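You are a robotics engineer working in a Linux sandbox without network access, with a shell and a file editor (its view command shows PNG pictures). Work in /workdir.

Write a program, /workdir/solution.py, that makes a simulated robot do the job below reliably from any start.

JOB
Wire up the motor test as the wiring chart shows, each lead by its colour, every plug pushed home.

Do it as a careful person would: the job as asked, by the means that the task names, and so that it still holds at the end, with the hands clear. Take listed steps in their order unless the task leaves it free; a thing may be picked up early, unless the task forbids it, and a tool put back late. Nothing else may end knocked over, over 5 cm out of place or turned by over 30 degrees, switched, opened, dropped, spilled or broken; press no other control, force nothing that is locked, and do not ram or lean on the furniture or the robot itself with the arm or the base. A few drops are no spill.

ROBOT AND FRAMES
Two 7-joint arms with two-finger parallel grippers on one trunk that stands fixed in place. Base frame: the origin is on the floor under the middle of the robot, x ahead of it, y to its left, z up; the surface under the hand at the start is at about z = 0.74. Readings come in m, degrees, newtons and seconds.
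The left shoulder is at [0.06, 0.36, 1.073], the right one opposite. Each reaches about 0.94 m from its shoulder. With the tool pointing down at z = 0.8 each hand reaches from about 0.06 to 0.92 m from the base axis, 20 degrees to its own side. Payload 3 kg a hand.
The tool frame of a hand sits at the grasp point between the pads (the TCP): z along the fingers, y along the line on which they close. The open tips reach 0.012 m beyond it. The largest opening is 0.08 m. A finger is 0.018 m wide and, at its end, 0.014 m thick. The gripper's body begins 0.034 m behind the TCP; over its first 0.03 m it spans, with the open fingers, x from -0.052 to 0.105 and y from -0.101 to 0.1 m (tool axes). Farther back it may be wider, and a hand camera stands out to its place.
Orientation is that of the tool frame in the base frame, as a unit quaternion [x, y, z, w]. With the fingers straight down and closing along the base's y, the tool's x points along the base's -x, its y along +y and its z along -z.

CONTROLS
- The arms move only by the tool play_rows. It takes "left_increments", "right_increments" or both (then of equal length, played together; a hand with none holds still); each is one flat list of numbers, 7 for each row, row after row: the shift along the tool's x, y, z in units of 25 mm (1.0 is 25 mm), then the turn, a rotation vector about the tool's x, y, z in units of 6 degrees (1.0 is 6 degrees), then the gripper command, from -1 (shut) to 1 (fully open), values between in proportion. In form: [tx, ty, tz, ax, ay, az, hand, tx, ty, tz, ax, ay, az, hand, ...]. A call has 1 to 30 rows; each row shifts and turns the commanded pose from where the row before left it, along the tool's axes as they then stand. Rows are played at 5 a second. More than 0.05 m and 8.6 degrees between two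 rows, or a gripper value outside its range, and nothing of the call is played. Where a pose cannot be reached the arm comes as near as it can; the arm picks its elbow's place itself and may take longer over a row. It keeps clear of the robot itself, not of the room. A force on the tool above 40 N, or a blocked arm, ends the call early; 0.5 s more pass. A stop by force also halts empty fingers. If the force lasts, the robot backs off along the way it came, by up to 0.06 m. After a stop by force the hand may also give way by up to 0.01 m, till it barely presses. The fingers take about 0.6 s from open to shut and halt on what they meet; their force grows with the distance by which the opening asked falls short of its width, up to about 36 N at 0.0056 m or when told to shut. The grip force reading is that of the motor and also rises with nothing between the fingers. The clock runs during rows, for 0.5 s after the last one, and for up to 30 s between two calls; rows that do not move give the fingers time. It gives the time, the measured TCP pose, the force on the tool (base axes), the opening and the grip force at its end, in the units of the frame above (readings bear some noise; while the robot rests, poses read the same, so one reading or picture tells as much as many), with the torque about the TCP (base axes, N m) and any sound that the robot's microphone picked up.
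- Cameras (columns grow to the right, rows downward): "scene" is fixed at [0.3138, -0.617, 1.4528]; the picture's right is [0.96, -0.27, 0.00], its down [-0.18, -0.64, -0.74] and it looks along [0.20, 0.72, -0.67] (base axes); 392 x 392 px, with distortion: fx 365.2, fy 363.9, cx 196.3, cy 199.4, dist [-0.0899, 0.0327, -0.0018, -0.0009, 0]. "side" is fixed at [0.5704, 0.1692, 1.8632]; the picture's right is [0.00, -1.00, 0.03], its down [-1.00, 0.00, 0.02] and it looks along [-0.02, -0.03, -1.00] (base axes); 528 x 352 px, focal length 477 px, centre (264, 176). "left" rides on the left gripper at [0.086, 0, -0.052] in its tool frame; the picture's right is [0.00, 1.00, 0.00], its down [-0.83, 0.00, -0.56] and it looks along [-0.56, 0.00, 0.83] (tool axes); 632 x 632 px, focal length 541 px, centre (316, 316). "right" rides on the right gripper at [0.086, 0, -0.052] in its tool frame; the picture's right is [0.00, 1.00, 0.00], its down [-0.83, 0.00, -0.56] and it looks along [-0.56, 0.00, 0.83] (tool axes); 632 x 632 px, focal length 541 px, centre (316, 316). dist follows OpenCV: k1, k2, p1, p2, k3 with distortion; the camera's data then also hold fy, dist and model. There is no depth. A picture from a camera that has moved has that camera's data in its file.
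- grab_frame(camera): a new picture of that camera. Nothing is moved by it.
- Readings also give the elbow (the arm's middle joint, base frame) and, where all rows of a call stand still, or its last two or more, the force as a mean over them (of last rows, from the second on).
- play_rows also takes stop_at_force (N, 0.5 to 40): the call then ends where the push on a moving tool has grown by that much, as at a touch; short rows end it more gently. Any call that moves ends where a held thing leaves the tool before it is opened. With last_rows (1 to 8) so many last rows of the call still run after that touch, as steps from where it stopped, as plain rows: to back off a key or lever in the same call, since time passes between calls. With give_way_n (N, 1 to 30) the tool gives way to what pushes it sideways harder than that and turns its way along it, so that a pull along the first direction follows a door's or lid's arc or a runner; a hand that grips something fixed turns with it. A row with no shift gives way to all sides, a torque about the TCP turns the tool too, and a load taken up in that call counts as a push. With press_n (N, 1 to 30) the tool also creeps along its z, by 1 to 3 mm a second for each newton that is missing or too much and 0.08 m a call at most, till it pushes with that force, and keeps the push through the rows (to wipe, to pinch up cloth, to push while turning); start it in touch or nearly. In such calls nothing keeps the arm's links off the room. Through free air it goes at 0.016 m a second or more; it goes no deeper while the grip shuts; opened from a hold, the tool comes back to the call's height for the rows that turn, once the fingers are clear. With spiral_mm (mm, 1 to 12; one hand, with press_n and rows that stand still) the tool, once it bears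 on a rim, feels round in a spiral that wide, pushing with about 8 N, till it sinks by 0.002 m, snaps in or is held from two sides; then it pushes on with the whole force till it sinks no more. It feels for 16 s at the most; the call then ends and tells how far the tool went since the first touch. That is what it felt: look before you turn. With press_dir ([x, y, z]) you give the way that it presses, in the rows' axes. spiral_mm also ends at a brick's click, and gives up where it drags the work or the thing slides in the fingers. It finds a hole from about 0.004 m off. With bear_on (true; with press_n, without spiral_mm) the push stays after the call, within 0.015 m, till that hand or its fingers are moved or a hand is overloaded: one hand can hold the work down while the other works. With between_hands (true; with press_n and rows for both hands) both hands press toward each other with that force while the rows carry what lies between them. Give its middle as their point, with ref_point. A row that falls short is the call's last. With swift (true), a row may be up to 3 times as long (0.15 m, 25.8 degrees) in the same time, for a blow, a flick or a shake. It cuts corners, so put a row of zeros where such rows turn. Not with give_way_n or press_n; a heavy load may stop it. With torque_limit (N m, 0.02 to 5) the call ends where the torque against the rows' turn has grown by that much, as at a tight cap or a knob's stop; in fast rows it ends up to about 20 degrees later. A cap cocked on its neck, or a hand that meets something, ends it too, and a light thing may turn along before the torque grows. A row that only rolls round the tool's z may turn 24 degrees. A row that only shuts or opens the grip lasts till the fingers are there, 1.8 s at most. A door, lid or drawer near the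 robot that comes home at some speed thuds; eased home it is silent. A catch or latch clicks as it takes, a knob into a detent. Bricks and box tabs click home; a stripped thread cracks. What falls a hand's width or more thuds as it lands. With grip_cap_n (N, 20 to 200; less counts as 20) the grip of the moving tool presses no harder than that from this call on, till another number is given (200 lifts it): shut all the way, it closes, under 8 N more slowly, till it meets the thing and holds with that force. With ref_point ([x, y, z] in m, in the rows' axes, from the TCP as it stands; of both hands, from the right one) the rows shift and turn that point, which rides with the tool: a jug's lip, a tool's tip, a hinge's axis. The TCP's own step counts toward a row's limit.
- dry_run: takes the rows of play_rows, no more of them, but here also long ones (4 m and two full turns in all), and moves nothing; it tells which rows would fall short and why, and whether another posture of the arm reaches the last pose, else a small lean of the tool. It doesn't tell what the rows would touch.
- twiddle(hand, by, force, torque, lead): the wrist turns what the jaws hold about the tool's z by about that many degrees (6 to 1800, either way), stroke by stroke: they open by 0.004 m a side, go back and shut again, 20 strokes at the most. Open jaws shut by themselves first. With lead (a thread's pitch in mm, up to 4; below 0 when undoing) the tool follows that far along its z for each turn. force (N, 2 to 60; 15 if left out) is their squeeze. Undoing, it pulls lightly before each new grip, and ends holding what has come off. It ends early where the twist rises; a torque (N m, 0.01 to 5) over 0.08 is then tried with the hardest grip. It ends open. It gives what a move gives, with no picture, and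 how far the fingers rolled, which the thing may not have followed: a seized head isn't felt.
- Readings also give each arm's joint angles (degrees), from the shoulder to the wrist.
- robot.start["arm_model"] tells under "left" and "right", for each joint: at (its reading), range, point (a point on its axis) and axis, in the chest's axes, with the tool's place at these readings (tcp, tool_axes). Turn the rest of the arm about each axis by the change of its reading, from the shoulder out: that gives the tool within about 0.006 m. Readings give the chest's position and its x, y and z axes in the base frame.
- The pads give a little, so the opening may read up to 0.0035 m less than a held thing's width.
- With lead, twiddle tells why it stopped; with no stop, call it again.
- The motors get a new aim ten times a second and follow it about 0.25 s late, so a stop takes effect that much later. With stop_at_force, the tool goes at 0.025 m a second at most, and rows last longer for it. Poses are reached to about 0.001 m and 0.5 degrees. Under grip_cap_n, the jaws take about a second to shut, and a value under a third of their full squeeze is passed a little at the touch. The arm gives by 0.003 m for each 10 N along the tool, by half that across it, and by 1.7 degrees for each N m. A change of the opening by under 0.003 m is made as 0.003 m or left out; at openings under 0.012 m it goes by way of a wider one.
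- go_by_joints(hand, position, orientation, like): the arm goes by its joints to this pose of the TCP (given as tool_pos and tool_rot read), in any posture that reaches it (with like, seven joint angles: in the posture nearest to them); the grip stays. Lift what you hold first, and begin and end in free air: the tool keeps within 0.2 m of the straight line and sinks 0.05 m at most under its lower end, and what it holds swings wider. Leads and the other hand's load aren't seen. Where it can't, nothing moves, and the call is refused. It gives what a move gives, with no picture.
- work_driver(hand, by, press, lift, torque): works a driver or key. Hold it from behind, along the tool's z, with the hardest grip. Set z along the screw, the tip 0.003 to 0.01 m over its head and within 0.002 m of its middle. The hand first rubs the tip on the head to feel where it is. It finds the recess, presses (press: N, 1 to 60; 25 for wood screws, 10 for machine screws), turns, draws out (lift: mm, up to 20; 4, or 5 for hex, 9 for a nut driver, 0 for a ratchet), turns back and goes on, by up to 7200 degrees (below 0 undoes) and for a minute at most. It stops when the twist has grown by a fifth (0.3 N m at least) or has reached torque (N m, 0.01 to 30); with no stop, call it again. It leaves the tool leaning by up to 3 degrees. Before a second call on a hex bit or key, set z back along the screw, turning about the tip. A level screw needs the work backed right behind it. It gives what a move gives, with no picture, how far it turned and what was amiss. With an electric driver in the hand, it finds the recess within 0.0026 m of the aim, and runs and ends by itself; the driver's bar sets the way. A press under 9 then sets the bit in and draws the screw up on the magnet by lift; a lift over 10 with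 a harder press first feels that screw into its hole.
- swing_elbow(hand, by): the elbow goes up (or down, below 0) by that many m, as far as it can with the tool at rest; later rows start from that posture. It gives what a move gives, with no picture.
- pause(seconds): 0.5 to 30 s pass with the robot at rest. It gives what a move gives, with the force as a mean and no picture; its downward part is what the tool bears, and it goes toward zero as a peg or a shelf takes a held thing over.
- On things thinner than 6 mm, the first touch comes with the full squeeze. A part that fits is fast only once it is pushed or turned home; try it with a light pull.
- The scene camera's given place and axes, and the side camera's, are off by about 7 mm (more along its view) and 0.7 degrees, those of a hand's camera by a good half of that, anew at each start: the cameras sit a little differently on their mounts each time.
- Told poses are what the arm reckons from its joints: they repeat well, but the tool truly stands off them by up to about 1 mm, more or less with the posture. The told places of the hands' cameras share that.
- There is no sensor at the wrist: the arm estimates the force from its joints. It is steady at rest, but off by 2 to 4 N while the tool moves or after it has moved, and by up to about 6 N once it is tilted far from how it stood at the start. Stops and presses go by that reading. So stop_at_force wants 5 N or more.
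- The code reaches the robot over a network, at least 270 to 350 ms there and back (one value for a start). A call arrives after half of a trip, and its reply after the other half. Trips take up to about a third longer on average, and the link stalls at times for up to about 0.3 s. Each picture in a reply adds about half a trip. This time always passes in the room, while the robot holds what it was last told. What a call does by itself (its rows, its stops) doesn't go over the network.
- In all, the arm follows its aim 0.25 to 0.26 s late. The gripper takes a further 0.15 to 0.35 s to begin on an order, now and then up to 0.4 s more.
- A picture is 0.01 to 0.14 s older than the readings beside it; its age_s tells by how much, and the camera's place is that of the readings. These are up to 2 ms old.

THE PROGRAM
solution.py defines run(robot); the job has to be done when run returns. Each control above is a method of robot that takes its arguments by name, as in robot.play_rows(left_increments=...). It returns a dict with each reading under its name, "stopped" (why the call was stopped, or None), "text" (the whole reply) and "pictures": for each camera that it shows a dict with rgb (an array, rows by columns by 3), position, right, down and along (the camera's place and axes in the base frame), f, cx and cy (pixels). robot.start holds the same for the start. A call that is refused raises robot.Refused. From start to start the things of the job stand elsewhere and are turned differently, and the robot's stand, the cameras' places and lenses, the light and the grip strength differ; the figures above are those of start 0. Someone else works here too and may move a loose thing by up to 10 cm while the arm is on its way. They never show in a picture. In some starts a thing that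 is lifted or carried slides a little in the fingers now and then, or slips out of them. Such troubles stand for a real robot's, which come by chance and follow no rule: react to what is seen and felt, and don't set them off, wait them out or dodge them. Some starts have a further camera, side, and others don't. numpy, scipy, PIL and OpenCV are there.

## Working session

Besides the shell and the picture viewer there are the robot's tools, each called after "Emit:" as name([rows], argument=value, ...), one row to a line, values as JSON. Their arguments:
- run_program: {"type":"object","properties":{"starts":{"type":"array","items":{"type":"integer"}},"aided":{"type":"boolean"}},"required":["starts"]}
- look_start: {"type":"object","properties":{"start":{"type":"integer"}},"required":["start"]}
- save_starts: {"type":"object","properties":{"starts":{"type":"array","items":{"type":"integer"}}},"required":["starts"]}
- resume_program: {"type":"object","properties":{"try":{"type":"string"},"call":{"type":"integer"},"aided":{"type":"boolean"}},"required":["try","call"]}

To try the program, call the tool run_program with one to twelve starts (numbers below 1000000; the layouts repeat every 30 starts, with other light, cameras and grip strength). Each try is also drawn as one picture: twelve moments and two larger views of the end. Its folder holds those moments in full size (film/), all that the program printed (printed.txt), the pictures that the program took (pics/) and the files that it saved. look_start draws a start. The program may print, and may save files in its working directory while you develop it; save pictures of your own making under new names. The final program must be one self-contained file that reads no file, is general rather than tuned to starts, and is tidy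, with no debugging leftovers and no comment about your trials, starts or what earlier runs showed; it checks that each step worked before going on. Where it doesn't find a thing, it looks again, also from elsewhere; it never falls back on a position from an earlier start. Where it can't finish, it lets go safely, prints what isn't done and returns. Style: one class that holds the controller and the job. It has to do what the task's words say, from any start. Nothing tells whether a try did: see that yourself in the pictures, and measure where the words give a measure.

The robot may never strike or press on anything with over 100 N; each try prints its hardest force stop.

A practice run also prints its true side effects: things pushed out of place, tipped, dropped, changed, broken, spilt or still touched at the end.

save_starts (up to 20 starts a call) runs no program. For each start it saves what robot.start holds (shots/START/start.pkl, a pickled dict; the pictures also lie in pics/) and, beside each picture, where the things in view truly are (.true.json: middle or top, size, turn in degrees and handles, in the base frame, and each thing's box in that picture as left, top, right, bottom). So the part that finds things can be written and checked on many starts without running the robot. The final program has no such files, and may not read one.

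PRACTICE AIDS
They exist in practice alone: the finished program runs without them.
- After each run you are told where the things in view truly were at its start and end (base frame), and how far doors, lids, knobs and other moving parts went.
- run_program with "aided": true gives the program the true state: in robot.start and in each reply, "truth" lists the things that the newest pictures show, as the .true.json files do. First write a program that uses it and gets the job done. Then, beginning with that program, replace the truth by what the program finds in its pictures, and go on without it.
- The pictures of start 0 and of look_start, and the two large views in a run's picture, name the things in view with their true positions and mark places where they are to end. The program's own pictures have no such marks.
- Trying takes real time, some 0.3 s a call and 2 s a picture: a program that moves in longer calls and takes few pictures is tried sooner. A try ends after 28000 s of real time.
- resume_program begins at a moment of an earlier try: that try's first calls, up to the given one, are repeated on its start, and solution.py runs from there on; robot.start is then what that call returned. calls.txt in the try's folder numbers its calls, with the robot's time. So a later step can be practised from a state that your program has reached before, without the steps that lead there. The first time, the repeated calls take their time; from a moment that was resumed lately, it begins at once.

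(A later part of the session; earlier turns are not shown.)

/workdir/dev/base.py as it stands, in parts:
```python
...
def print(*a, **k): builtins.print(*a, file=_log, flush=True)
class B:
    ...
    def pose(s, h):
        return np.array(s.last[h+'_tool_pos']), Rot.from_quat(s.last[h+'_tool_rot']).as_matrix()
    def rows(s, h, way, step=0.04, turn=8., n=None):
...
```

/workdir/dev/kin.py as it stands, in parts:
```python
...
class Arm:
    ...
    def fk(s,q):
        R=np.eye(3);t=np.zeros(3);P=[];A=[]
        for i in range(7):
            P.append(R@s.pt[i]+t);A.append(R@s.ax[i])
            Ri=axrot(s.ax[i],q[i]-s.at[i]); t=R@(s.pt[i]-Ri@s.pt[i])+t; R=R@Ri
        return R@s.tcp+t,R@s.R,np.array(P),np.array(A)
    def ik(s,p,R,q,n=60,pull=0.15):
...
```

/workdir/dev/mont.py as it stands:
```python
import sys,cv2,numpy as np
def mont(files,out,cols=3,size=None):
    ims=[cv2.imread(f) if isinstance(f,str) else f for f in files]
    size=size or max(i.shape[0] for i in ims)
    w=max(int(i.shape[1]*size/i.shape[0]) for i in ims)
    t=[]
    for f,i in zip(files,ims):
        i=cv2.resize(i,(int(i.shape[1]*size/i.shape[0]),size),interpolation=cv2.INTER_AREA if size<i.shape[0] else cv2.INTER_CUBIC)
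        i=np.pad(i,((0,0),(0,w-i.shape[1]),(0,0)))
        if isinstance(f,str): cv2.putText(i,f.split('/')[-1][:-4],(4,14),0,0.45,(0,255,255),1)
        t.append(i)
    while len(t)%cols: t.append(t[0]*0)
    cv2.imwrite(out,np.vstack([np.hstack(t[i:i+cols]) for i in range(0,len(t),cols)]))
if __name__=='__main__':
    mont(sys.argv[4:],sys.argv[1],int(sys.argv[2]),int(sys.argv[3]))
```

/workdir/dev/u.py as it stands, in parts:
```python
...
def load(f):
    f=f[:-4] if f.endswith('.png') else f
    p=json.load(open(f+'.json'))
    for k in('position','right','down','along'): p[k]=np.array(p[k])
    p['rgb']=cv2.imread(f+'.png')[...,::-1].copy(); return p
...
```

```bash
cd /workdir && d=$(ls -d runs/* | tail -1); echo $d; sed -e 's/ T \[[^]]*\]//' -e 's/ q \[.*//' -e 's/real [0-9.]* ([0-9.]*)//' -e 's/ clock [0-9.]* *//' -e 's/err \[[^]]*\] aerr//' $d/log.txt | cut -c1-150 | grep -v -e '^pic'  | paste -sd' ' | sed 's/OFF/\nOFF/g' | tr -s ' '; python3 dev/mont.py v/a.png 5 380 $(ls $d/pics/*.png | grep -v 000_ | tail -n +10 | head -10)  $(ls $d/pics/*.png | tail -5)
```

```text
runs/011_start0
rightrows 12 [ 0.4501 -0.065 0.9643] 0.18 F [-0.8, 0.3, 2.5] open 0.0278 0.1 TRUE [0.45, -0.056, 0.972] -175.0 140 rightrows 4 [ 0.4501 -0.0643 0.9651] 0.22 F [-1.8, -0.8, 2.3] open 0.0112 36.1 TRUE [0.45, -0.056, 0.972] -175.0 140 leftrows 4 [ 0.4499 -0.0375 0.9887] 0.26 F [0.1, -0.6, -1.0] open 0.0243 0.0 TRUE [0.45, -0.056, 0.972] -175.0 140 leftrows 16 [0.448 0.3006 0.9983] 0.54 F [0.0, -0.9, -1.0] open 0.0243 0.1 TRUE [0.45, -0.056, 0.972] -175.0 140 rightrows 19 [ 0.4996 -0.0729 0.9408] 0.50 F [-1.2, 0.2, 0.8] open 0.0112 35.9 TRUE [0.501, -0.073, 0.929] -97.0 4 
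OFF [0.005, 0] rightrows 13 [ 0.5045 -0.0739 0.8287] 0.32 F [-1.7, -0.8, 1.4] open 0.0112 36.3 rightrows 2 [ 0.5046 -0.0729 0.8286] 0.43 F [-1.8, -0.8, 1.4] open 0.0112 35.7 TRUE [0.506, -0.073, 0.818] -96.0 4 rightrows 10 [ 0.508 -0.0724 0.8244] 0.62 F [-2.2, -5.1, 27.3] open 0.0112 36.0 heard None TRUE [0.508, -0.073, 0.814] -97.0 8 rightrows 4 [ 0.505 -0.0727 0.8426] 0.58 F [-0.7, 1.1, 0.6] open 0.0112 36.2 
OFF [-0.005, 0] rightrows 3 [ 0.4951 -0.073 0.8293] 0.28 F [-1.8, 0.8, 1.1] open 0.0112 35.9 rightrows 2 [ 0.495 -0.0731 0.8293] 0.58 F [-2.0, 0.7, 0.2] open 0.0112 36.0 TRUE [0.495, -0.073, 0.819] -97.0 8 rightrows 10 [ 0.4975 -0.0728 0.8232] 0.47 F [-2.4, -4.0, 26.1] open 0.0112 35.8 heard None TRUE [0.497, -0.073, 0.814] -96.0 13 rightrows 4 [ 0.4955 -0.073 0.8426] 0.20 F [0.5, -0.9, -0.1] open 0.0112 35.9 
OFF [0, 0.005] rightrows 3 [ 0.5001 -0.0681 0.8288] 0.26 F [-0.7, -0.3, 2.1] open 0.0112 36.4 rightrows 2 [ 0.5 -0.0681 0.8289] 0.26 F [-0.6, -0.2, 2.2] open 0.0112 36.0 TRUE [0.499, -0.068, 0.82] -97.0 13 rightrows 10 [ 0.5024 -0.0678 0.8224] 0.16 F [-2.0, -4.6, 25.5] open 0.0112 36.4 heard None TRUE [0.501, -0.068, 0.813] -97.0 18 rightrows 4 [ 0.4994 -0.0684 0.8404] 0.26 F [-1.5, -0.4, -0.1] open 0.0112 36.1 
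OFF [0, 0.0022] rightrows 3 [ 0.4997 -0.0705 0.8291] 0.54 F [-2.2, 0.6, 0.8] open 0.0112 36.3 rightrows 2 [ 0.5006 -0.0707 0.8295] 0.51 F [-2.3, 0.7, 0.3] open 0.0112 36.1 TRUE [0.499, -0.071, 0.821] -97.0 18 rightrows 10 [ 0.5035 -0.0705 0.8206] 0.28 F [-1.1, -2.5, 25.7] open 0.0112 36.0 heard None TRUE [0.501, -0.071, 0.812] -97.0 24 rightrows 4 [ 0.5003 -0.0702 0.8392] 0.28 F [-0.6, -0.2, 0.6] open 0.0112 35.9 
OFF [0.0022, 0] rightrows 3 [ 0.503 -0.0733 0.8295] 0.26 F [-2.2, 0.0, 2.4] open 0.0112 36.3 rightrows 2 [ 0.5019 -0.073 0.8284] 0.36 F [-1.4, -0.3, 1.8] open 0.0112 35.9 TRUE [0.5, -0.073, 0.82] -96.0 24 rightrows 10 [ 0.5066 -0.0728 0.8179] 0.34 F [1.9, -1.8, 24.4] open 0.0112 36.8 heard None TRUE [0.503, -0.073, 0.811] -96.0 33 rightrows 4 [ 0.5014 -0.0734 0.8368] 0.00 F [-0.7, 1.6, 0.8] open 0.0112 35.5 
OFF [0, 0.0012] rightrows 2 [ 0.5005 -0.0715 0.8286] 0.11 F [-0.3, 0.7, 0.6] open 0.0112 35.7 rightrows 2 [ 0.5006 -0.0716 0.8288] 0.16 F [-0.1, 0.9, 0.5] open 0.0112 35.8 TRUE [0.497, -0.072, 0.822] -96.0 33 rightrows 10 [ 0.5046 -0.071 0.813 ] 0.36 F [5.5, -2.8, 22.9] open 0.0112 36.0 heard None TRUE [0.5, -0.071, 0.808] -95.0 45 rightrows 4 [ 0.4999 -0.0722 0.831 ] 0.62 F [-2.0, 0.8, 0.6] open 0.0112 36.0 
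OFF [0, 0] rightrows 2 [ 0.4998 -0.0722 0.8295] 0.28 F [-1.5, -0.2, 0.3] open 0.0112 36.0 rightrows 2 [ 0.5006 -0.0736 0.8295] 0.28 F [-1.4, -0.4, 0.6] open 0.0112 36.8 TRUE [0.496, -0.074, 0.824] -95.0 45 rightrows 10 [ 0.5051 -0.0735 0.8031] 0.51 F [6.3, -1.8, 15.7] open 0.0112 35.7 heard None TRUE [0.5, -0.073, 0.8] -93.0 68 rightrows 4 [ 0.4996 -0.074 0.8262] 0.16 F [-1.8, 0.0, -0.1] open 0.0109 35.6 rightrows 4 [ 0.5059 -0.0732 0.8032] 0.49 F [-1.5, 0.5, 1.5] open 0.024 0.0 TRUE [0.499, -0.069, 0.802] -116.0 64 rightrows 5 [ 0.5054 -0.073 0.9023] 0.00 F [-0.2, 0.6, 0.5] open 0.024 0.1 TRUE [0.501, -0.062, 0.799] -131.0 71
```

View /workdir/v/a.png

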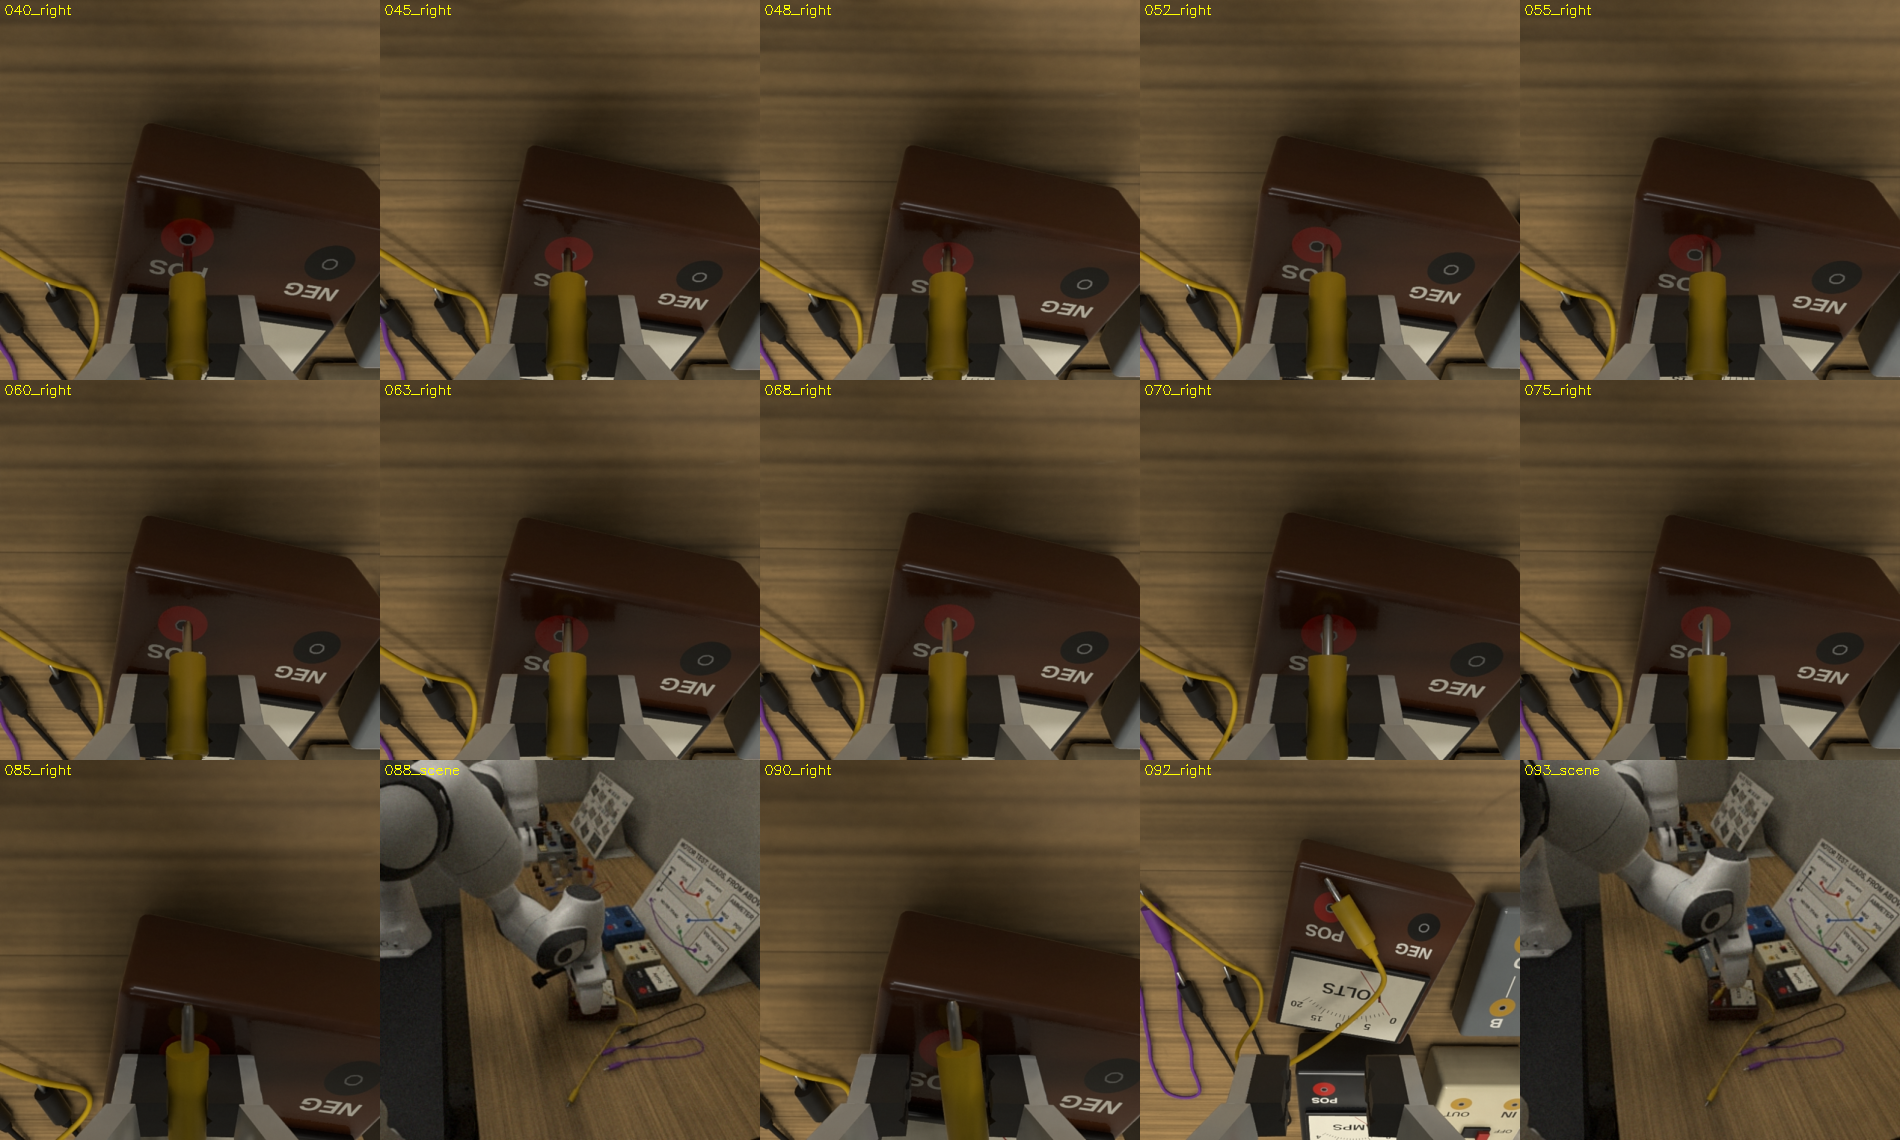

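```bash
cd /workdir && cat > dev/k2.py <<'E'
import sys,pickle; sys.path.insert(0,'dev')
import numpy as np
from kin import *
from scipy.spatial.transform import Rotation as Rot
np.set_printoptions(precision=2, suppress=True, linewidth=200)
DOWN = np.diag([-1., 1., -1.])
def ry(d): return Rot.from_euler('y', d, degrees=True).as_matrix()
def rz(d): return Rot.from_euler('z', d, degrees=True).as_matrix()
st=pickle.load(open('shots/0/start.pkl','rb'))
ch=np.array(st['chest position'])
A={h:Arm(st['arm_model'][h],ch) for h in('left','right')}
def path(h,q,poses):
    out=[];p0,R0,_,_=A[h].fk(q)
    for p,R in poses:
        rv=Rot.from_matrix(R0.T@R).as_rotvec(); n=max(2,int(np.linalg.norm(rv)/0.2)); worst=0; mm=999
        for k in range(1,n+1):
            q,e,m=A[h].ik(p0+(p-p0)*k/n,R0@Rot.from_rotvec(rv*k/n).as_matrix(),q,n=16); worst=max(worst,e); mm=min(mm,m)
        P=A[h].fk(q)[2]
        out.append((worst,mm,P[5],P[6],np.degrees(q),P[3])); p0,R0=p,R
    return out
if __name__=='__main__':
  for h in A: print(h, np.array(st['arm_model'][h]['range']).tolist()); print(np.array(A[h].pt))
  for pk,hd,s in(('right','left',-1),):
   for H in([0.45,-0.05,0.98],[0.5,0.1,0.98],[0.5,-0.15,0.98]):
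    for psi in(0,20):
     for e in(10,30,50):
      H=np.array(H);R1=rz(s*(90+psi))@ry(e)@DOWN;Pf=R1@ry(90)
      R2=Pf@ry(160)
      a=path(pk,A[pk].at,[(H-R1@[0.014,0,0.0075],R1),(H-Pf[:,2]*0.021,Pf)])
      b=path(hd,A[hd].at,[(H-R2[:,2]*0.012,R2)])
      print(H,psi,e,' | '.join('%.3f m%3.0f wz%.2f %s'%(x[0],x[1],min(x[2][2],x[3][2]),x[4].round().astype(int)) for x in a+b))
E
python3 dev/k2.py; grep -a -e '^right' -e '^left' runs/011_start0/log.txt | head -4 | sed 's/.* q / q /'
```

```text
left [[-164.0, 164.0], [-99.0, 99.0], [-164.0, 164.0], [6.0, 174.0], [-164.0, 164.0], [-33.0, 179.0], [-209.0, 119.0]]
[[ 0.06  0.36  1.07]
 [ 0.06  0.36  1.07]
 [-0.13  0.35  1.33]
 [-0.06  0.35  1.38]
 [ 0.31  0.34  1.23]
 [ 0.31  0.34  1.23]
 [ 0.39  0.34  1.13]]
right [[-164.0, 164.0], [-99.0, 99.0], [-164.0, 164.0], [6.0, 174.0], [-164.0, 164.0], [-33.0, 179.0], [-209.0, 119.0]]
[[ 0.06 -0.36  1.07]
 [ 0.06 -0.36  1.07]
 [-0.01 -0.4   1.38]
 [ 0.05 -0.35  1.4 ]
 [ 0.34 -0.12  1.28]
 [ 0.34 -0.12  1.28]
 [ 0.41 -0.06  1.17]]
[ 0.45 -0.05  0.98] 0 10 0.000 m  5 wz1.08 [ 13  -6  22 140  16  40 114] | 0.000 m 25 wz0.96 [  7  15   4 145 103  95  19] | 0.000 m  4 wz0.96 [  69   25  -42  140  128  102 -153]
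[ 0.45 -0.05  0.98] 0 30 0.000 m 29 wz1.07 [ 23  -7  10 145  50  35  83] | 0.000 m 27 wz0.92 [ 10  30   1 140 106 117  11] | 0.000 m  6 wz1.00 [  71   11  -41  140  115   71 -148]
[ 0.45 -0.05  0.98] 0 50 0.000 m 28 wz1.04 [ 28  -5   0 146  80  43  54] | 0.000 m 27 wz0.86 [  8  45   6 130 105 135   5] | 0.000 m  9 wz1.04 [  61    4  -24  137   98   45 -133]
[ 0.45 -0.05  0.98] 20 10 0.032 m  0 wz1.08 [-27 -15  64 142  30  40 119] | 0.000 m 14 wz0.96 [-18  10  35 156 126  86   9] | 0.000 m  7 wz0.96 [  56   31  -35  127  108  112 -149]
[ 0.45 -0.05  0.98] 20 30 0.000 m 20 wz1.07 [ 17  -9  22 149  57  22  99] | 0.000 m 17 wz0.92 [  8  26   7 151 124 116   1] | 0.000 m  9 wz1.00 [  55   19  -31  128   94   86 -144]
[ 0.45 -0.05  0.98] 20 50 0.000 m 25 wz1.04 [ 32  -8   4 149 103  26  53] | 0.000 m 18 wz0.86 [  9  43   8 139 120 137  -7] | 0.000 m 11 wz1.04 [  52   10  -22  129   79   64 -132]
[0.5  0.1  0.98] 0 10 0.029 m  0 wz1.08 [ 55  16 -11 113  14  45 119] | 0.000 m 11 wz0.96 [ 28  26   1 127 120  86  24] | 0.000 m  6 wz0.96 [ 119  -45 -113  138   77   63 -156]
[0.5  0.1  0.98] 0 30 0.000 m 20 wz1.07 [ 36  13   7 122  42  31  99] | 0.000 m 43 wz0.92 [  6  41  22 121 115  99  13] | 0.000 m  8 wz1.00 [  67   15  -60  141   98   89 -147]
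[0.5  0.1  0.98] 0 50 0.000 m 41 wz1.04 [ 31  14  10 123  81  34  63] | 0.000 m 43 wz0.86 [  6  56  25 111 113 115   8] | 0.000 m 11 wz1.04 [  55    0  -40  141   81   58 -134]
[0.5  0.1  0.98] 20 10 0.073 m  0 wz1.08 [104  30 -65 114  42  51 119] | 0.000 m  5 wz0.96 [ 72  24 -35 137 153  87  23] | 0.000 m  9 wz0.96 [  41   36  -41  123   93  125 -152]
[0.5  0.1  0.98] 20 30 0.009 m  0 wz1.07 [ 49  11  -2 127  41  18 119] | 0.000 m 20 wz0.92 [ 18  35  16 131 141 103   3] | 0.000 m 11 wz1.00 [  45   22  -41  126   81  101 -147]
[0.5  0.1  0.98] 20 50 0.000 m 40 wz1.04 [ 34  13  14 124 104  15  59] | 0.000 m 20 wz0.86 [  9  53  25 119 128 118  -7] | 0.000 m 13 wz1.04 [  44   10  -33  129   67   78 -138]
[ 0.5  -0.15  0.98] 0 10 0.000 m 18 wz1.08 [ 10  -6  12 140  16  43 101] | 0.000 m 31 wz0.96 [  0  20  -4 138  91 102  23] | 0.000 m  8 wz0.96 [  58   31  -25  122  133   90 -150]
[ 0.5  -0.15  0.98] 0 30 0.000 m 31 wz1.07 [ 17  -6   0 143  45  43  74] | 0.000 m 31 wz0.92 [  1  33  -5 133  96 122  16] | 0.000 m 10 wz1.00 [  59   23  -22  121  119   65 -142]
[ 0.5  -0.15  0.98] 0 50 0.000 m 31 wz1.04 [ 20  -2  -9 143  68  54  51] | 0.000 m 32 wz0.86 [ -3  47   2 125  98 138  12] | 0.000 m 12 wz1.04 [  51   18   -8  117   97   42 -126]
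[ 0.5  -0.15  0.98] 20 10 0.002 m  0 wz1.08 [ -4  -9  27 143  18  39 119] | 0.000 m 20 wz0.96 [ -5  11   4 151 111  93  16] | 0.000 m 10 wz0.96 [  48   39  -21  108  113  101 -142]
[ 0.5  -0.15  0.98] 20 30 0.000 m 25 wz1.07 [ 13  -9   9 149  52  30  88] | 0.000 m 22 wz0.92 [  3  28  -4 146 113 120   8] | 0.000 m 12 wz1.00 [  48   30  -17  109   98   80 -137]
[ 0.5  -0.15  0.98] 20 50 0.000 m 24 wz1.04 [ 23  -8  -5 150  87  37  54] | 0.000 m 22 wz0.86 [  1  44   1 136 112 139   1] | 0.000 m 13 wz1.04 [  45   24   -8  109   79   60 -124]
 q [11.4, 43.1, 1.7, 132.0, 107.2, 134.8, 6.4] None []
 q [11.5, 43.0, 1.8, 132.1, 107.3, 134.7, 6.5] None []
 q [82.5, 4.1, -45.7, 137.1, 97.7, 46.5, -131.9] None []
 q [8.5, -21.6, 0.1, 153.0, 0.3, 48.2, 8.6] None []
```

```bash
cd /workdir && cat > dev/k3.py <<'E'
from k2 import *
for h in A: print(h, np.degrees(A[h].at).round(), A[h].ax.round(1).tolist())
for pk,hd,s in(('left','right',1),):
   for H in([0.45,0.05,0.98],[0.5,-0.1,0.98],[0.5,0.2,0.98]):
    for psi in(-20,0,20):
     for e in(25,40):
      H=np.array(H);R1=rz(s*(90+psi))@ry(e)@DOWN;Pf=R1@ry(90)
      R2=Pf@ry(160)
      a=path(pk,A[pk].at,[(H-R1@[0.014,0,0.0075],R1),(H-Pf[:,2]*0.021,Pf)])
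      b=path(hd,A[hd].at,[(H-R2[:,2]*0.012,R2)])
      print(H,psi,e,' | '.join('%.3f m%3.0f wz%.2f %s'%(x[0],x[1],min(x[2][2],x[3][2]),x[4].round().astype(int)) for x in a+b))
E
PYTHONPATH=dev python3 dev/k3.py
```

```text
left [ -2. -36.   5. 160.   3.  56.   0.] [[0.0, 0.0, -1.0], [-0.0, 1.0, 0.0], [0.6, 0.0, -0.8], [0.0, 1.0, 0.0], [-0.8, 0.0, 0.6], [0.0, 1.0, -0.0], [0.0, 0.0, 1.0]]
right [ 31. -16.   9. 136.   3.  60.  39.] [[0.0, 0.0, 1.0], [-0.5, 0.9, 0.0], [-0.2, -0.1, 1.0], [-0.6, 0.8, -0.0], [0.7, 0.5, -0.5], [-0.6, 0.8, -0.0], [0.0, 0.0, -1.0]]
[0.45 0.05 0.98] -20 25 0.000 m 18 wz1.07 [  2  -3  28 138  37  46  74] | 0.000 m 36 wz0.93 [-12  35  21 128  82 107  22] | 0.108 m  0 wz0.98 [ 140  -85 -106  151  -18  -33  -78]
[0.45 0.05 0.98] -20 40 0.000 m 19 wz1.05 [  6  -1  20 138  54  53  58] | 0.000 m 37 wz0.90 [ -9  45  20 123  85 118  19] | 0.029 m  0 wz1.01 [ 143  -58 -104  152   -7  -33  -59]
[0.45 0.05 0.98] 0 25 0.000 m 17 wz1.07 [ -3  -8  37 144  45  37  88] | 0.000 m 27 wz0.93 [-12  28  21 141 100 103  11] | 0.000 m 21 wz0.99 [  75   15  -46  140  118   80 -149]
[0.45 0.05 0.98] 0 40 0.000 m 17 wz1.05 [  7  -6  24 145  68  39  66] | 0.000 m 27 wz0.90 [ -7  40  18 135  99 118   6] | 0.000 m 23 wz1.02 [  68    6  -35  138  107   57 -142]
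[0.45 0.05 0.98] 20 25 0.000 m 15 wz1.07 [-14 -14  52 148  54  29 104] | 0.000 m 17 wz0.93 [-16  25  29 152 120 102  -1] | 0.000 m 24 wz0.99 [  56   22  -33  128   98   93 -146]
[0.45 0.05 0.98] 20 40 0.000 m 16 wz1.05 [  6 -10  32 149  85  24  74] | 0.000 m 18 wz0.90 [ -8  38  21 145 115 119  -7] | 0.000 m 26 wz1.02 [  55   14  -27  129   87   75 -139]
[ 0.5  -0.1   0.98] -20 25 0.000 m 20 wz1.07 [ 15  18  27 114  23  43  95] | 0.000 m 40 wz0.93 [-13  54  43 109  83  84  28] | 0.000 m  2 wz0.97 [ 107  -88 -110  155  -38  -14  -67]
[ 0.5  -0.1   0.98] -20 40 0.000 m 21 wz1.05 [ 14  19  25 116  46  44  74] | 0.000 m 38 wz0.89 [ -7  61  38 104  88  99  25] | 0.000 m 13 wz1.02 [108 -70 -94 158   8 -14 -88]
[ 0.5  -0.1   0.98] 0 25 0.000 m  6 wz1.07 [ 17  14  26 121  24  31 113] | 0.000 m 30 wz0.93 [-16  48  45 122 104  79  10] | 0.000 m 18 wz0.99 [ 112  -42 -102  141   71   47 -146]
[ 0.5  -0.1   0.98] 0 40 0.000 m 19 wz1.05 [ 16  14  28 123  57  27  83] | 0.000 m 43 wz0.90 [ -9  56  40 116 104  95   7] | 0.000 m 20 wz1.02 [  80   10  -70  141   92   76 -142]
[ 0.5  -0.1   0.98] 20 25 0.064 m  0 wz1.07 [ 52  11  -6 125  30  23 119] | 0.000 m 19 wz0.93 [ 23  30  11 133 144  98   6] | 0.000 m 21 wz0.99 [  51   29  -49  125   87  111 -149]
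[ 0.5  -0.1   0.98] 20 40 0.000 m 17 wz1.05 [ 19  14  31 127  64   8  96] | 0.000 m 24 wz0.90 [ -5  52  38 124 123 101 -10] | 0.000 m 23 wz1.02 [  52   18  -46  128   76   92 -144]
[0.5  0.2  0.98] -20 25 0.000 m 19 wz1.07 [ -5  -4  15 137  32  55  60] | 0.000 m 39 wz0.93 [-20  39  12 118  70 119  28] | 0.115 m  0 wz0.94 [ -8  71  63 121 -26 -33 -47]
[0.5  0.2  0.98] -20 40 0.000 m 20 wz1.05 [ -3   1   8 135  44  64  49] | 0.000 m 42 wz0.89 [-20  47  13 115  74 129  26] | 0.000 m 23 wz1.02 [  47   22    3  112  140   29 -151]
[0.5  0.2  0.98] 0 25 0.000 m 17 wz1.07 [ -8  -8  20 144  40  46  73] | 0.000 m 30 wz0.93 [-20  31   9 133  85 113  19] | 0.000 m 30 wz0.99 [  49   27   -8  114  123   63 -146]
[0.5  0.2  0.98] 0 40 0.000 m 18 wz1.05 [ -3  -6  10 144  56  52  58] | 0.000 m 31 wz0.90 [-18  41   9 128  87 126  15] | 0.000 m 32 wz1.02 [  42   24    3  111  109   44 -135]
[0.5  0.2  0.98] 20 25 0.000 m 17 wz1.07 [-14 -13  29 149  48  37  88] | 0.000 m 21 wz0.93 [-19  24   8 146 102 110   9] | 0.000 m 31 wz0.99 [  41   34   -5  103  101   77 -137]
[0.5  0.2  0.98] 20 40 0.000 m 17 wz1.05 [ -3 -11  16 151  70  39  66] | 0.000 m 21 wz0.90 [-16  37   7 140 101 126   4] | 0.000 m 34 wz1.02 [  39   30    1  102   87   62 -128]
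```

```bash
cd /workdir && cat > dev/e8.py <<'E'
def campose(look, dist, yaw, tilt):
    R = rz(yaw)@ry(tilt)@DOWN
    al = R@np.array([-0.5627,0,0.8267])
    return np.array(look)-al*dist-R@np.array([0.0864,0,-0.052]), R
def run(robot):
    b = B(robot); log = []
    def both(l, r, g):
        a = b.rows('left', [(*l, g)]); c = b.rows('right', [(*r, g)])
        n = max(len(a), len(c), 4)+1
        a += [[0]*6+[g]]*(n-len(a)); c += [[0]*6+[g]]*(n-len(c))
        b.last = robot.play_rows(left_increments=[float(v) for x in a for v in x], right_increments=[float(v) for x in c for v in x])
        print(b.last['stopped'], b.pose('left')[0]-l[0], b.pose('right')[0]-r[0], b.last['left_joint angles'], b.last['right_joint angles'])
    def see(h, name):
        r = robot.grab_frame(camera=h); q = r['pictures'][h]
        q['name'] = name; q['hand'] = h; q['opening'] = b.last[h+'_opening']; q['tool']=b.pose(h); q['truth']=r.get('truth'); log.append(q)
    both(campose([0.56,0.48,0.745],0.47,0,22), campose([0.56,-0.36,0.745],0.47,0,22), 1)
    see('left','out'); see('right','out')
    both(campose([0.58,0.24,0.745],0.50,0,22), campose([0.58,-0.08,0.745],0.50,0,22), 1)
    see('left','in'); see('right','in')
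    both(campose([0.86,0.10,0.87],0.52,-15,-12), ([0.42,-0.3,1.0],DOWN), 1)
    see('left','chart')
    both(([0.42,0.3,0.95],DOWN), ([0.42,-0.2,0.95],DOWN), 0.2)
    see('left','cal'); see('right','cal')
    both(([0.42,0.3,0.95],DOWN), ([0.42,-0.2,0.95],DOWN), -0.6)
    see('left','cal'); see('right','cal')
    pickle.dump(log, open('log.pkl','wb'))
E
cat dev/base.py dev/e8.py > solution.py
```

```text
(no output)
```

Emit:
run_program(starts=[0,1,2,3,4,5,6,7,8,9], aided=true)

```text
start 0: the program ran to its end; ended at 18 s after 14 calls; force stops 0; side effects: none; picture: runs/012_start0/film.png
truly, at the start (base frame, m): red lead middle [0.726, 0.484, 0.742]; red plug middle [0.602, 0.433, 0.746], turned -59.0 degrees; red plug middle [0.623, 0.399, 0.746], turned -59.0 degrees; yellow lead middle [0.561, -0.293, 0.742]; yellow plug middle [0.443, -0.228, 0.746], turned -110.0 degrees; yellow plug middle [0.429, -0.266, 0.746], turned -110.0 degrees; blue lead middle [0.673, 0.565, 0.752]; blue plug middle [0.559, 0.538, 0.746], turned -76.0 degrees; blue plug middle [0.569, 0.499, 0.746], turned -76.0 degrees; black lead middle [0.733, -0.154, 0.742]; black plug middle [0.599, -0.154, 0.746], turned -81.0 degrees; black plug middle [0.605, -0.194, 0.746], turned -81.0 degrees; green lead middle [0.551, 0.154, 0.742]; green plug middle [0.44, 0.23, 0.746], turned -116.0 degrees; green plug middle [0.423, 0.193, 0.746], turned -116.0 degrees; purple lead middle [0.667, -0.231, 0.742]
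truly, at the end (base frame, m): red lead middle [0.726, 0.484, 0.742]; red plug middle [0.602, 0.433, 0.746], turned -59.0 degrees; red plug middle [0.623, 0.399, 0.746], turned -59.0 degrees; yellow lead middle [0.561, -0.293, 0.742]; yellow plug middle [0.443, -0.228, 0.746], turned -110.0 degrees; yellow plug middle [0.429, -0.266, 0.746], turned -110.0 degrees; blue lead middle [0.673, 0.565, 0.752]; blue plug middle [0.559, 0.538, 0.746], turned -76.0 degrees; blue plug middle [0.569, 0.499, 0.746], turned -76.0 degrees; black lead middle [0.733, -0.154, 0.742]; black plug middle [0.599, -0.154, 0.746], turned -81.0 degrees; black plug middle [0.605, -0.194, 0.746], turned -81.0 degrees; green lead middle [0.551, 0.154, 0.742]; green plug middle [0.44, 0.23, 0.746], turned -116.0 degrees; green plug middle [0.423, 0.193, 0.746], turned -116.0 degrees; purple lead middle [0.667, -0.231, 0.742]

start 1: the program ran to its end; ended at 17 s after 14 calls; force stops 0; side effects: none; picture: runs/012_start1/film.png
truly, at the start (base frame, m): red lead middle [0.563, 0.351, 0.742]; red plug middle [0.439, 0.302, 0.746], turned -60.0 degrees; red plug middle [0.459, 0.267, 0.746], turned -60.0 degrees; yellow lead middle [0.733, -0.451, 0.742]; yellow plug middle [0.631, -0.363, 0.746], turned -122.0 degrees; yellow plug middle [0.61, -0.396, 0.746], turned -122.0 degrees; blue lead middle [0.734, 0.477, 0.742]; blue plug middle [0.6, 0.472, 0.746], turned -79.0 degrees; blue plug middle [0.608, 0.433, 0.746], turned -79.0 degrees; black lead middle [0.595, -0.187, 0.742]; black plug middle [0.463, -0.161, 0.746], turned -92.0 degrees; black plug middle [0.462, -0.201, 0.746], turned -92.0 degrees; green lead middle [0.695, 0.21, 0.742]; green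 plug middle [0.585, 0.286, 0.746], turned -116.0 degrees; green plug middle [0.567, 0.25, 0.746], turned -116.0 degrees; purple lead middle [0.544, -0.293, 0.742]
truly, at the end (base frame, m): red lead middle [0.563, 0.351, 0.742]; red plug middle [0.439, 0.302, 0.746], turned -60.0 degrees; red plug middle [0.459, 0.267, 0.746], turned -60.0 degrees; yellow lead middle [0.733, -0.451, 0.742]; yellow plug middle [0.631, -0.363, 0.746], turned -122.0 degrees; yellow plug middle [0.61, -0.396, 0.746], turned -122.0 degrees; blue lead middle [0.734, 0.477, 0.742]; blue plug middle [0.6, 0.472, 0.746], turned -79.0 degrees; blue plug middle [0.608, 0.433, 0.746], turned -79.0 degrees; black lead middle [0.595, -0.187, 0.742]; black plug middle [0.463, -0.161, 0.746], turned -92.0 degrees; black plug middle [0.462, -0.201, 0.746], turned -92.0 degrees; green lead middle [0.695, 0.21, 0.742]; green plug middle [0.585, 0.286, 0.746], turned -116.0 degrees; green plug middle [0.567, 0.25, 0.746], turned -116.0 degrees; purple lead middle [0.544, -0.293, 0.742]

start 2: the program ran to its end; ended at 18 s after 14 calls; force stops 0; side effects: none; picture: runs/012_start2/film.png
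truly, at the start (base frame, m): red lead middle [0.844, 0.317, 0.743]; red plug middle [0.725, 0.366, 0.746], turned -116.0 degrees; red plug middle [0.708, 0.33, 0.746], turned -115.0 degrees; yellow lead middle [0.661, -0.34, 0.743]; yellow plug middle [0.531, -0.376, 0.746], turned -64.0 degrees; yellow plug middle [0.549, -0.412, 0.746], turned -67.0 degrees; blue lead middle [0.614, 0.292, 0.742]; blue plug middle [0.485, 0.327, 0.746], turned -97.0 degrees; blue plug middle [0.48, 0.287, 0.746], turned -97.0 degrees; black lead middle [0.587, -0.191, 0.742]; black plug middle [0.484, -0.105, 0.746], turned -121.0 degrees; black plug middle [0.463, -0.14, 0.746], turned -121.0 degrees; green lead middle [0.755, 0.297, 0.743]; green plug middle [0.62, 0.295, 0.746], turned -82.0 degrees; green plug middle [0.628, 0.256, 0.746], turned -78.0 degrees; purple lead middle [0.721, -0.309, 0.745]
truly, at the end (base frame, m): red lead middle [0.844, 0.317, 0.743]; red plug middle [0.725, 0.366, 0.746], turned -116.0 degrees; red plug middle [0.708, 0.33, 0.746], turned -115.0 degrees; yellow lead middle [0.661, -0.34, 0.743]; yellow plug middle [0.531, -0.376, 0.746], turned -64.0 degrees; yellow plug middle [0.549, -0.412, 0.746], turned -67.0 degrees; blue lead middle [0.614, 0.292, 0.742]; blue plug middle [0.485, 0.327, 0.746], turned -97.0 degrees; blue plug middle [0.48, 0.287, 0.746], turned -97.0 degrees; black lead middle [0.587, -0.191, 0.742]; black plug middle [0.484, -0.105, 0.746], turned -121.0 degrees; black plug middle [0.463, -0.14, 0.746], turned -121.0 degrees; green lead middle [0.755, 0.297, 0.743]; green plug middle [0.62, 0.295, 0.746], turned -82.0 degrees; green plug middle [0.628, 0.256, 0.746], turned -78.0 degrees; purple lead middle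 [0.721, -0.309, 0.745]

start 3: the program ran to its end; ended at 17 s after 14 calls; force stops 0; side effects: none; picture: runs/012_start3/film.png
truly, at the start (base frame, m): red lead middle [0.737, 0.339, 0.743]; red plug middle [0.604, 0.328, 0.746], turned -81.0 degrees; red plug middle [0.612, 0.289, 0.746], turned -77.0 degrees; yellow lead middle [0.63, -0.406, 0.742]; yellow plug middle [0.496, -0.414, 0.746], turned -78.0 degrees; yellow plug middle [0.504, -0.453, 0.746], turned -78.0 degrees; blue lead middle [0.654, 0.375, 0.743]; blue plug middle [0.519, 0.394, 0.746], turned -90.0 degrees; blue plug middle [0.524, 0.354, 0.746], turned -88.0 degrees; black lead middle [0.579, -0.244, 0.742]; black plug middle [0.447, -0.278, 0.746], turned -51.0 degrees; black plug middle [0.472, -0.309, 0.746], turned -51.0 degrees; green lead middle [0.614, 0.198, 0.742]; green plug middle [0.491, 0.234, 0.746], turned -109.0 degrees; green plug middle [0.477, 0.195, 0.746], turned -109.0 degrees; purple lead middle [0.739, -0.331, 0.742]
truly, at the end (base frame, m): red lead middle [0.737, 0.339, 0.743]; red plug middle [0.604, 0.328, 0.746], turned -81.0 degrees; red plug middle [0.612, 0.289, 0.746], turned -77.0 degrees; yellow lead middle [0.63, -0.406, 0.742]; yellow plug middle [0.496, -0.414, 0.746], turned -78.0 degrees; yellow plug middle [0.504, -0.453, 0.746], turned -78.0 degrees; blue lead middle [0.654, 0.375, 0.743]; blue plug middle [0.519, 0.394, 0.746], turned -90.0 degrees; blue plug middle [0.524, 0.354, 0.746], turned -88.0 degrees; black lead middle [0.579, -0.244, 0.742]; black plug middle [0.447, -0.278, 0.746], turned -51.0 degrees; black plug middle [0.472, -0.309, 0.746], turned -51.0 degrees; green lead middle [0.614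, 0.198, 0.742]; green plug middle [0.491, 0.234, 0.746], turned -109.0 degrees; green plug middle [0.477, 0.195, 0.746], turned -109.0 degrees; purple lead middle [0.739, -0.331, 0.742]

start 4: the program ran to its end; ended at 17 s after 14 calls; force stops 0; side effects: none; picture: runs/012_start4/film.png
truly, at the start (base frame, m): red lead middle [0.596, 0.24, 0.742]; red plug middle [0.48, 0.307, 0.746], turned -111.0 degrees; red plug middle [0.465, 0.269, 0.746], turned -112.0 degrees; yellow lead middle [0.641, -0.294, 0.742]; yellow plug middle [0.513, -0.246, 0.746], turned -85.0 degrees; yellow plug middle [0.516, -0.286, 0.746], turned -85.0 degrees; blue lead middle [0.643, 0.436, 0.743]; blue plug middle [0.542, 0.524, 0.746], turned -124.0 degrees; blue plug middle [0.521, 0.49, 0.746], turned -118.0 degrees; black lead middle [0.602, -0.12, 0.742]; black plug middle [0.467, -0.147, 0.746], turned -58.0 degrees; black plug middle [0.489, -0.182, 0.746], turned -58.0 degrees; green lead middle [0.674, 0.422, 0.744]; green plug middle [0.544, 0.389, 0.746], turned -68.0 degrees; green plug middle [0.557, 0.353, 0.746], turned -63.0 degrees; purple lead middle [0.786, -0.223, 0.742]
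truly, at the end (base frame, m): red lead middle [0.596, 0.24, 0.742]; red plug middle [0.48, 0.307, 0.746], turned -111.0 degrees; red plug middle [0.465, 0.269, 0.746], turned -112.0 degrees; yellow lead middle [0.641, -0.294, 0.742]; yellow plug middle [0.513, -0.246, 0.746], turned -85.0 degrees; yellow plug middle [0.516, -0.286, 0.746], turned -85.0 degrees; blue lead middle [0.643, 0.436, 0.743]; blue plug middle [0.542, 0.524, 0.746], turned -124.0 degrees; blue plug middle [0.521, 0.49, 0.746], turned -118.0 degrees; black lead middle [0.602, -0.12, 0.742]; black plug middle [0.467, -0.147, 0.746], turned -58.0 degrees; black plug middle [0.489, -0.182, 0.746], turned -58.0 degrees; green lead middle [0.674, 0.422, 0.744]; green plug middle [0.544, 0.389, 0.746], turned -68.0 degrees; green plug middle [0.557, 0.353, 0.746], turned -63.0 degrees; purple lead middle [0.786, -0.223, 0.742]

start 5: the program ran to its end; ended at 18 s after 14 calls; force stops 0; side effects: none; picture: runs/012_start5/film.png
truly, at the start (base frame, m): red lead middle [0.652, 0.225, 0.742]; red plug middle [0.522, 0.259, 0.746], turned -96.0 degrees; red plug middle [0.518, 0.219, 0.746], turned -96.0 degrees; yellow lead middle [0.595, -0.421, 0.742]; yellow plug middle [0.467, -0.38, 0.746], turned -99.0 degrees; yellow plug middle [0.461, -0.42, 0.746], turned -99.0 degrees; blue lead middle [0.704, 0.383, 0.742]; blue plug middle [0.569, 0.372, 0.746], turned -53.0 degrees; blue plug middle [0.593, 0.339, 0.746], turned -53.0 degrees; black lead middle [0.811, -0.327, 0.742]; black plug middle [0.68, -0.298, 0.746], turned -94.0 degrees; black plug middle [0.677, -0.338, 0.746], turned -94.0 degrees; green lead middle [0.574, 0.24, 0.746]; green plug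 middle [0.452, 0.194, 0.746], turned -63.0 degrees; green plug middle [0.471, 0.157, 0.746], turned -63.0 degrees; purple lead middle [0.831, -0.408, 0.742]
truly, at the end (base frame, m): red lead middle [0.652, 0.225, 0.742]; red plug middle [0.522, 0.259, 0.746], turned -96.0 degrees; red plug middle [0.518, 0.219, 0.746], turned -96.0 degrees; yellow lead middle [0.595, -0.421, 0.742]; yellow plug middle [0.467, -0.38, 0.746], turned -99.0 degrees; yellow plug middle [0.461, -0.42, 0.746], turned -99.0 degrees; blue lead middle [0.704, 0.383, 0.742]; blue plug middle [0.569, 0.372, 0.746], turned -53.0 degrees; blue plug middle [0.593, 0.339, 0.746], turned -53.0 degrees; black lead middle [0.811, -0.327, 0.742]; black plug middle [0.68, -0.298, 0.746], turned -94.0 degrees; black plug middle [0.677, -0.338, 0.746], turned -94.0 degrees; green lead middle [0.574, 0.24, 0.746]; green plug middle [0.452, 0.194, 0.746], turned -63.0 degrees; green plug middle [0.471, 0.157, 0.746], turned -63.0 degrees; purple lead middle [0.831, -0.408, 0.742]

start 6: the program ran to its end; ended at 17 s after 14 calls; force stops 0; side effects: none; picture: runs/012_start6/film.png
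truly, at the start (base frame, m): red lead middle [0.696, 0.452, 0.742]; red plug middle [0.568, 0.493, 0.746], turned -99.0 degrees; red plug middle [0.562, 0.453, 0.746], turned -99.0 degrees; yellow lead middle [0.584, -0.304, 0.742]; yellow plug middle [0.454, -0.273, 0.746], turned -95.0 degrees; yellow plug middle [0.45, -0.313, 0.746], turned -95.0 degrees; blue lead middle [0.557, 0.562, 0.742]; blue plug middle [0.424, 0.582, 0.746], turned -90.0 degrees; blue plug middle [0.424, 0.542, 0.746], turned -90.0 degrees; black lead middle [0.672, -0.212, 0.742]; black plug middle [0.583, -0.112, 0.746], turned -130.0 degrees; black plug middle [0.557, -0.143, 0.746], turned -130.0 degrees; green lead middle [0.477, 0.378, 0.742]; green plug middle [0.344, 0.348, 0.746], turned -59.0 degrees; green plug middle [0.365, 0.313, 0.746], turned -59.0 degrees; purple lead middle [0.532, -0.109, 0.745]
truly, at the end (base frame, m): red lead middle [0.696, 0.452, 0.742]; red plug middle [0.568, 0.493, 0.746], turned -99.0 degrees; red plug middle [0.562, 0.453, 0.746], turned -99.0 degrees; yellow lead middle [0.584, -0.304, 0.742]; yellow plug middle [0.454, -0.273, 0.746], turned -95.0 degrees; yellow plug middle [0.45, -0.313, 0.746], turned -95.0 degrees; blue lead middle [0.557, 0.562, 0.742]; blue plug middle [0.424, 0.582, 0.746], turned -90.0 degrees; blue plug middle [0.424, 0.542, 0.746], turned -90.0 degrees; black lead middle [0.672, -0.212, 0.742]; black plug middle [0.583, -0.112, 0.746], turned -130.0 degrees; black plug middle [0.557, -0.143, 0.746], turned -130.0 degrees; green lead middle [0.477, 0.378, 0.742]; green plug middle [0.344, 0.348, 0.746], turned -59.0 degrees; green plug middle [0.365, 0.313, 0.746], turned -59.0 degrees; purple lead middle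 [0.532, -0.109, 0.745]

start 7: the program ran to its end; ended at 17 s after 14 calls; force stops 0; side effects: none; picture: runs/012_start7/film.png
truly, at the start (base frame, m): red lead middle [0.596, 0.38, 0.742]; red plug middle [0.468, 0.339, 0.746], turned -64.0 degrees; red plug middle [0.486, 0.303, 0.746], turned -64.0 degrees; yellow lead middle [0.692, -0.356, 0.743]; yellow plug middle [0.558, -0.34, 0.746], turned -87.0 degrees; yellow plug middle [0.56, -0.38, 0.746], turned -87.0 degrees; blue lead middle [0.627, 0.456, 0.742]; blue plug middle [0.494, 0.427, 0.746], turned -61.0 degrees; blue plug middle [0.514, 0.393, 0.746], turned -61.0 degrees; black lead middle [0.618, -0.284, 0.742]; black plug middle [0.498, -0.223, 0.746], turned -108.0 degrees; black plug middle [0.485, -0.261, 0.746], turned -108.0 degrees; green lead middle [0.609, 0.149, 0.742]; green plug middle [0.504, 0.233, 0.746], turned -120.0 degrees; green plug middle [0.484, 0.198, 0.746], turned -120.0 degrees; purple lead middle [0.78, -0.344, 0.743]
truly, at the end (base frame, m): red lead middle [0.596, 0.38, 0.742]; red plug middle [0.468, 0.339, 0.746], turned -64.0 degrees; red plug middle [0.486, 0.303, 0.746], turned -64.0 degrees; yellow lead middle [0.692, -0.356, 0.743]; yellow plug middle [0.558, -0.34, 0.746], turned -87.0 degrees; yellow plug middle [0.56, -0.38, 0.746], turned -87.0 degrees; blue lead middle [0.627, 0.456, 0.742]; blue plug middle [0.494, 0.427, 0.746], turned -61.0 degrees; blue plug middle [0.514, 0.393, 0.746], turned -61.0 degrees; black lead middle [0.618, -0.284, 0.742]; black plug middle [0.498, -0.223, 0.746], turned -108.0 degrees; black plug middle [0.485, -0.261, 0.746], turned -108.0 degrees; green lead middle [0.609,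 0.149, 0.742]; green plug middle [0.504, 0.233, 0.746], turned -120.0 degrees; green plug middle [0.484, 0.198, 0.746], turned -120.0 degrees; purple lead middle [0.78, -0.344, 0.743]

start 8: the program ran to its end; ended at 17 s after 14 calls; force stops 0; side effects: none; picture: runs/012_start8/film.png
truly, at the start (base frame, m): red lead middle [0.689, 0.355, 0.742]; red plug middle [0.558, 0.38, 0.746], turned -92.0 degrees; red plug middle [0.556, 0.34, 0.746], turned -92.0 degrees; yellow lead middle [0.524, -0.381, 0.742]; yellow plug middle [0.407, -0.317, 0.746], turned -110.0 degrees; yellow plug middle [0.393, -0.354, 0.746], turned -110.0 degrees; blue lead middle [0.526, 0.394, 0.742]; blue plug middle [0.402, 0.376, 0.746], turned -89.0 degrees; blue plug middle [0.402, 0.336, 0.746], turned -89.0 degrees; black lead middle [0.634, -0.236, 0.743]; black plug middle [0.505, -0.197, 0.746], turned -98.0 degrees; black plug middle [0.5, -0.237, 0.746], turned -98.0 degrees; green lead middle [0.548, 0.28, 0.742]; green plug middle [0.414, 0.294, 0.746], turned -88.0 degrees; green plug middle [0.416, 0.254, 0.746], turned -88.0 degrees; purple lead middle [0.505, -0.192, 0.742]
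truly, at the end (base frame, m): red lead middle [0.689, 0.355, 0.742]; red plug middle [0.558, 0.38, 0.746], turned -92.0 degrees; red plug middle [0.556, 0.34, 0.746], turned -92.0 degrees; yellow lead middle [0.524, -0.381, 0.742]; yellow plug middle [0.407, -0.317, 0.746], turned -110.0 degrees; yellow plug middle [0.393, -0.354, 0.746], turned -110.0 degrees; blue lead middle [0.526, 0.394, 0.742]; blue plug middle [0.402, 0.376, 0.746], turned -89.0 degrees; blue plug middle [0.402, 0.336, 0.746], turned -89.0 degrees; black lead middle [0.634, -0.236, 0.743]; black plug middle [0.505, -0.197, 0.746], turned -98.0 degrees; black plug middle [0.5, -0.237, 0.746], turned -98.0 degrees; green lead middle [0.548, 0.28, 0.742]; green plug middle [0.414, 0.294, 0.746], turned -88.0 degrees; green plug middle [0.416, 0.254, 0.746], turned -88.0 degrees; purple lead middle [0.505, -0.192, 0.742]

start 9: the program ran to its end; ended at 18 s after 14 calls; force stops 0; side effects: none; picture: runs/012_start9/film.png
truly, at the start (base frame, m): red lead middle [0.576, 0.254, 0.743]; red plug middle [0.425, 0.257, 0.746], turned -82.0 degrees; red plug middle [0.467, 0.225, 0.746], turned -94.0 degrees; yellow lead middle [0.626, -0.419, 0.744]; yellow plug middle [0.493, -0.453, 0.746], turned -70.0 degrees; yellow plug middle [0.515, -0.489, 0.746], turned -72.0 degrees; blue lead middle [0.776, 0.305, 0.742]; blue plug middle [0.647, 0.34, 0.746], turned -97.0 degrees; blue plug middle [0.643, 0.301, 0.746], turned -97.0 degrees; black lead middle [0.71, -0.345, 0.743]; black plug middle [0.582, -0.287, 0.746], turned -107.0 degrees; black plug middle [0.583, -0.328, 0.746], turned -107.0 degrees; green lead middle [0.543, 0.192, 0.742]; green plug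 middle [0.415, 0.166, 0.746], turned -76.0 degrees; green plug middle [0.424, 0.126, 0.746], turned -67.0 degrees; purple lead middle [0.569, -0.4, 0.744]
truly, at the end (base frame, m): red lead middle [0.576, 0.254, 0.743]; red plug middle [0.425, 0.257, 0.746], turned -82.0 degrees; red plug middle [0.467, 0.225, 0.746], turned -94.0 degrees; yellow lead middle [0.626, -0.419, 0.744]; yellow plug middle [0.493, -0.453, 0.746], turned -70.0 degrees; yellow plug middle [0.515, -0.489, 0.746], turned -72.0 degrees; blue lead middle [0.776, 0.305, 0.742]; blue plug middle [0.647, 0.34, 0.746], turned -97.0 degrees; blue plug middle [0.643, 0.301, 0.746], turned -97.0 degrees; black lead middle [0.71, -0.345, 0.743]; black plug middle [0.582, -0.287, 0.746], turned -107.0 degrees; black plug middle [0.583, -0.328, 0.746], turned -107.0 degrees; green lead middle [0.543, 0.192, 0.742]; green plug middle [0.415, 0.166, 0.746], turned -76.0 degrees; green plug middle [0.424, 0.126, 0.746], turned -67.0 degrees; purple lead middle [0.569, -0.4, 0.744]
```

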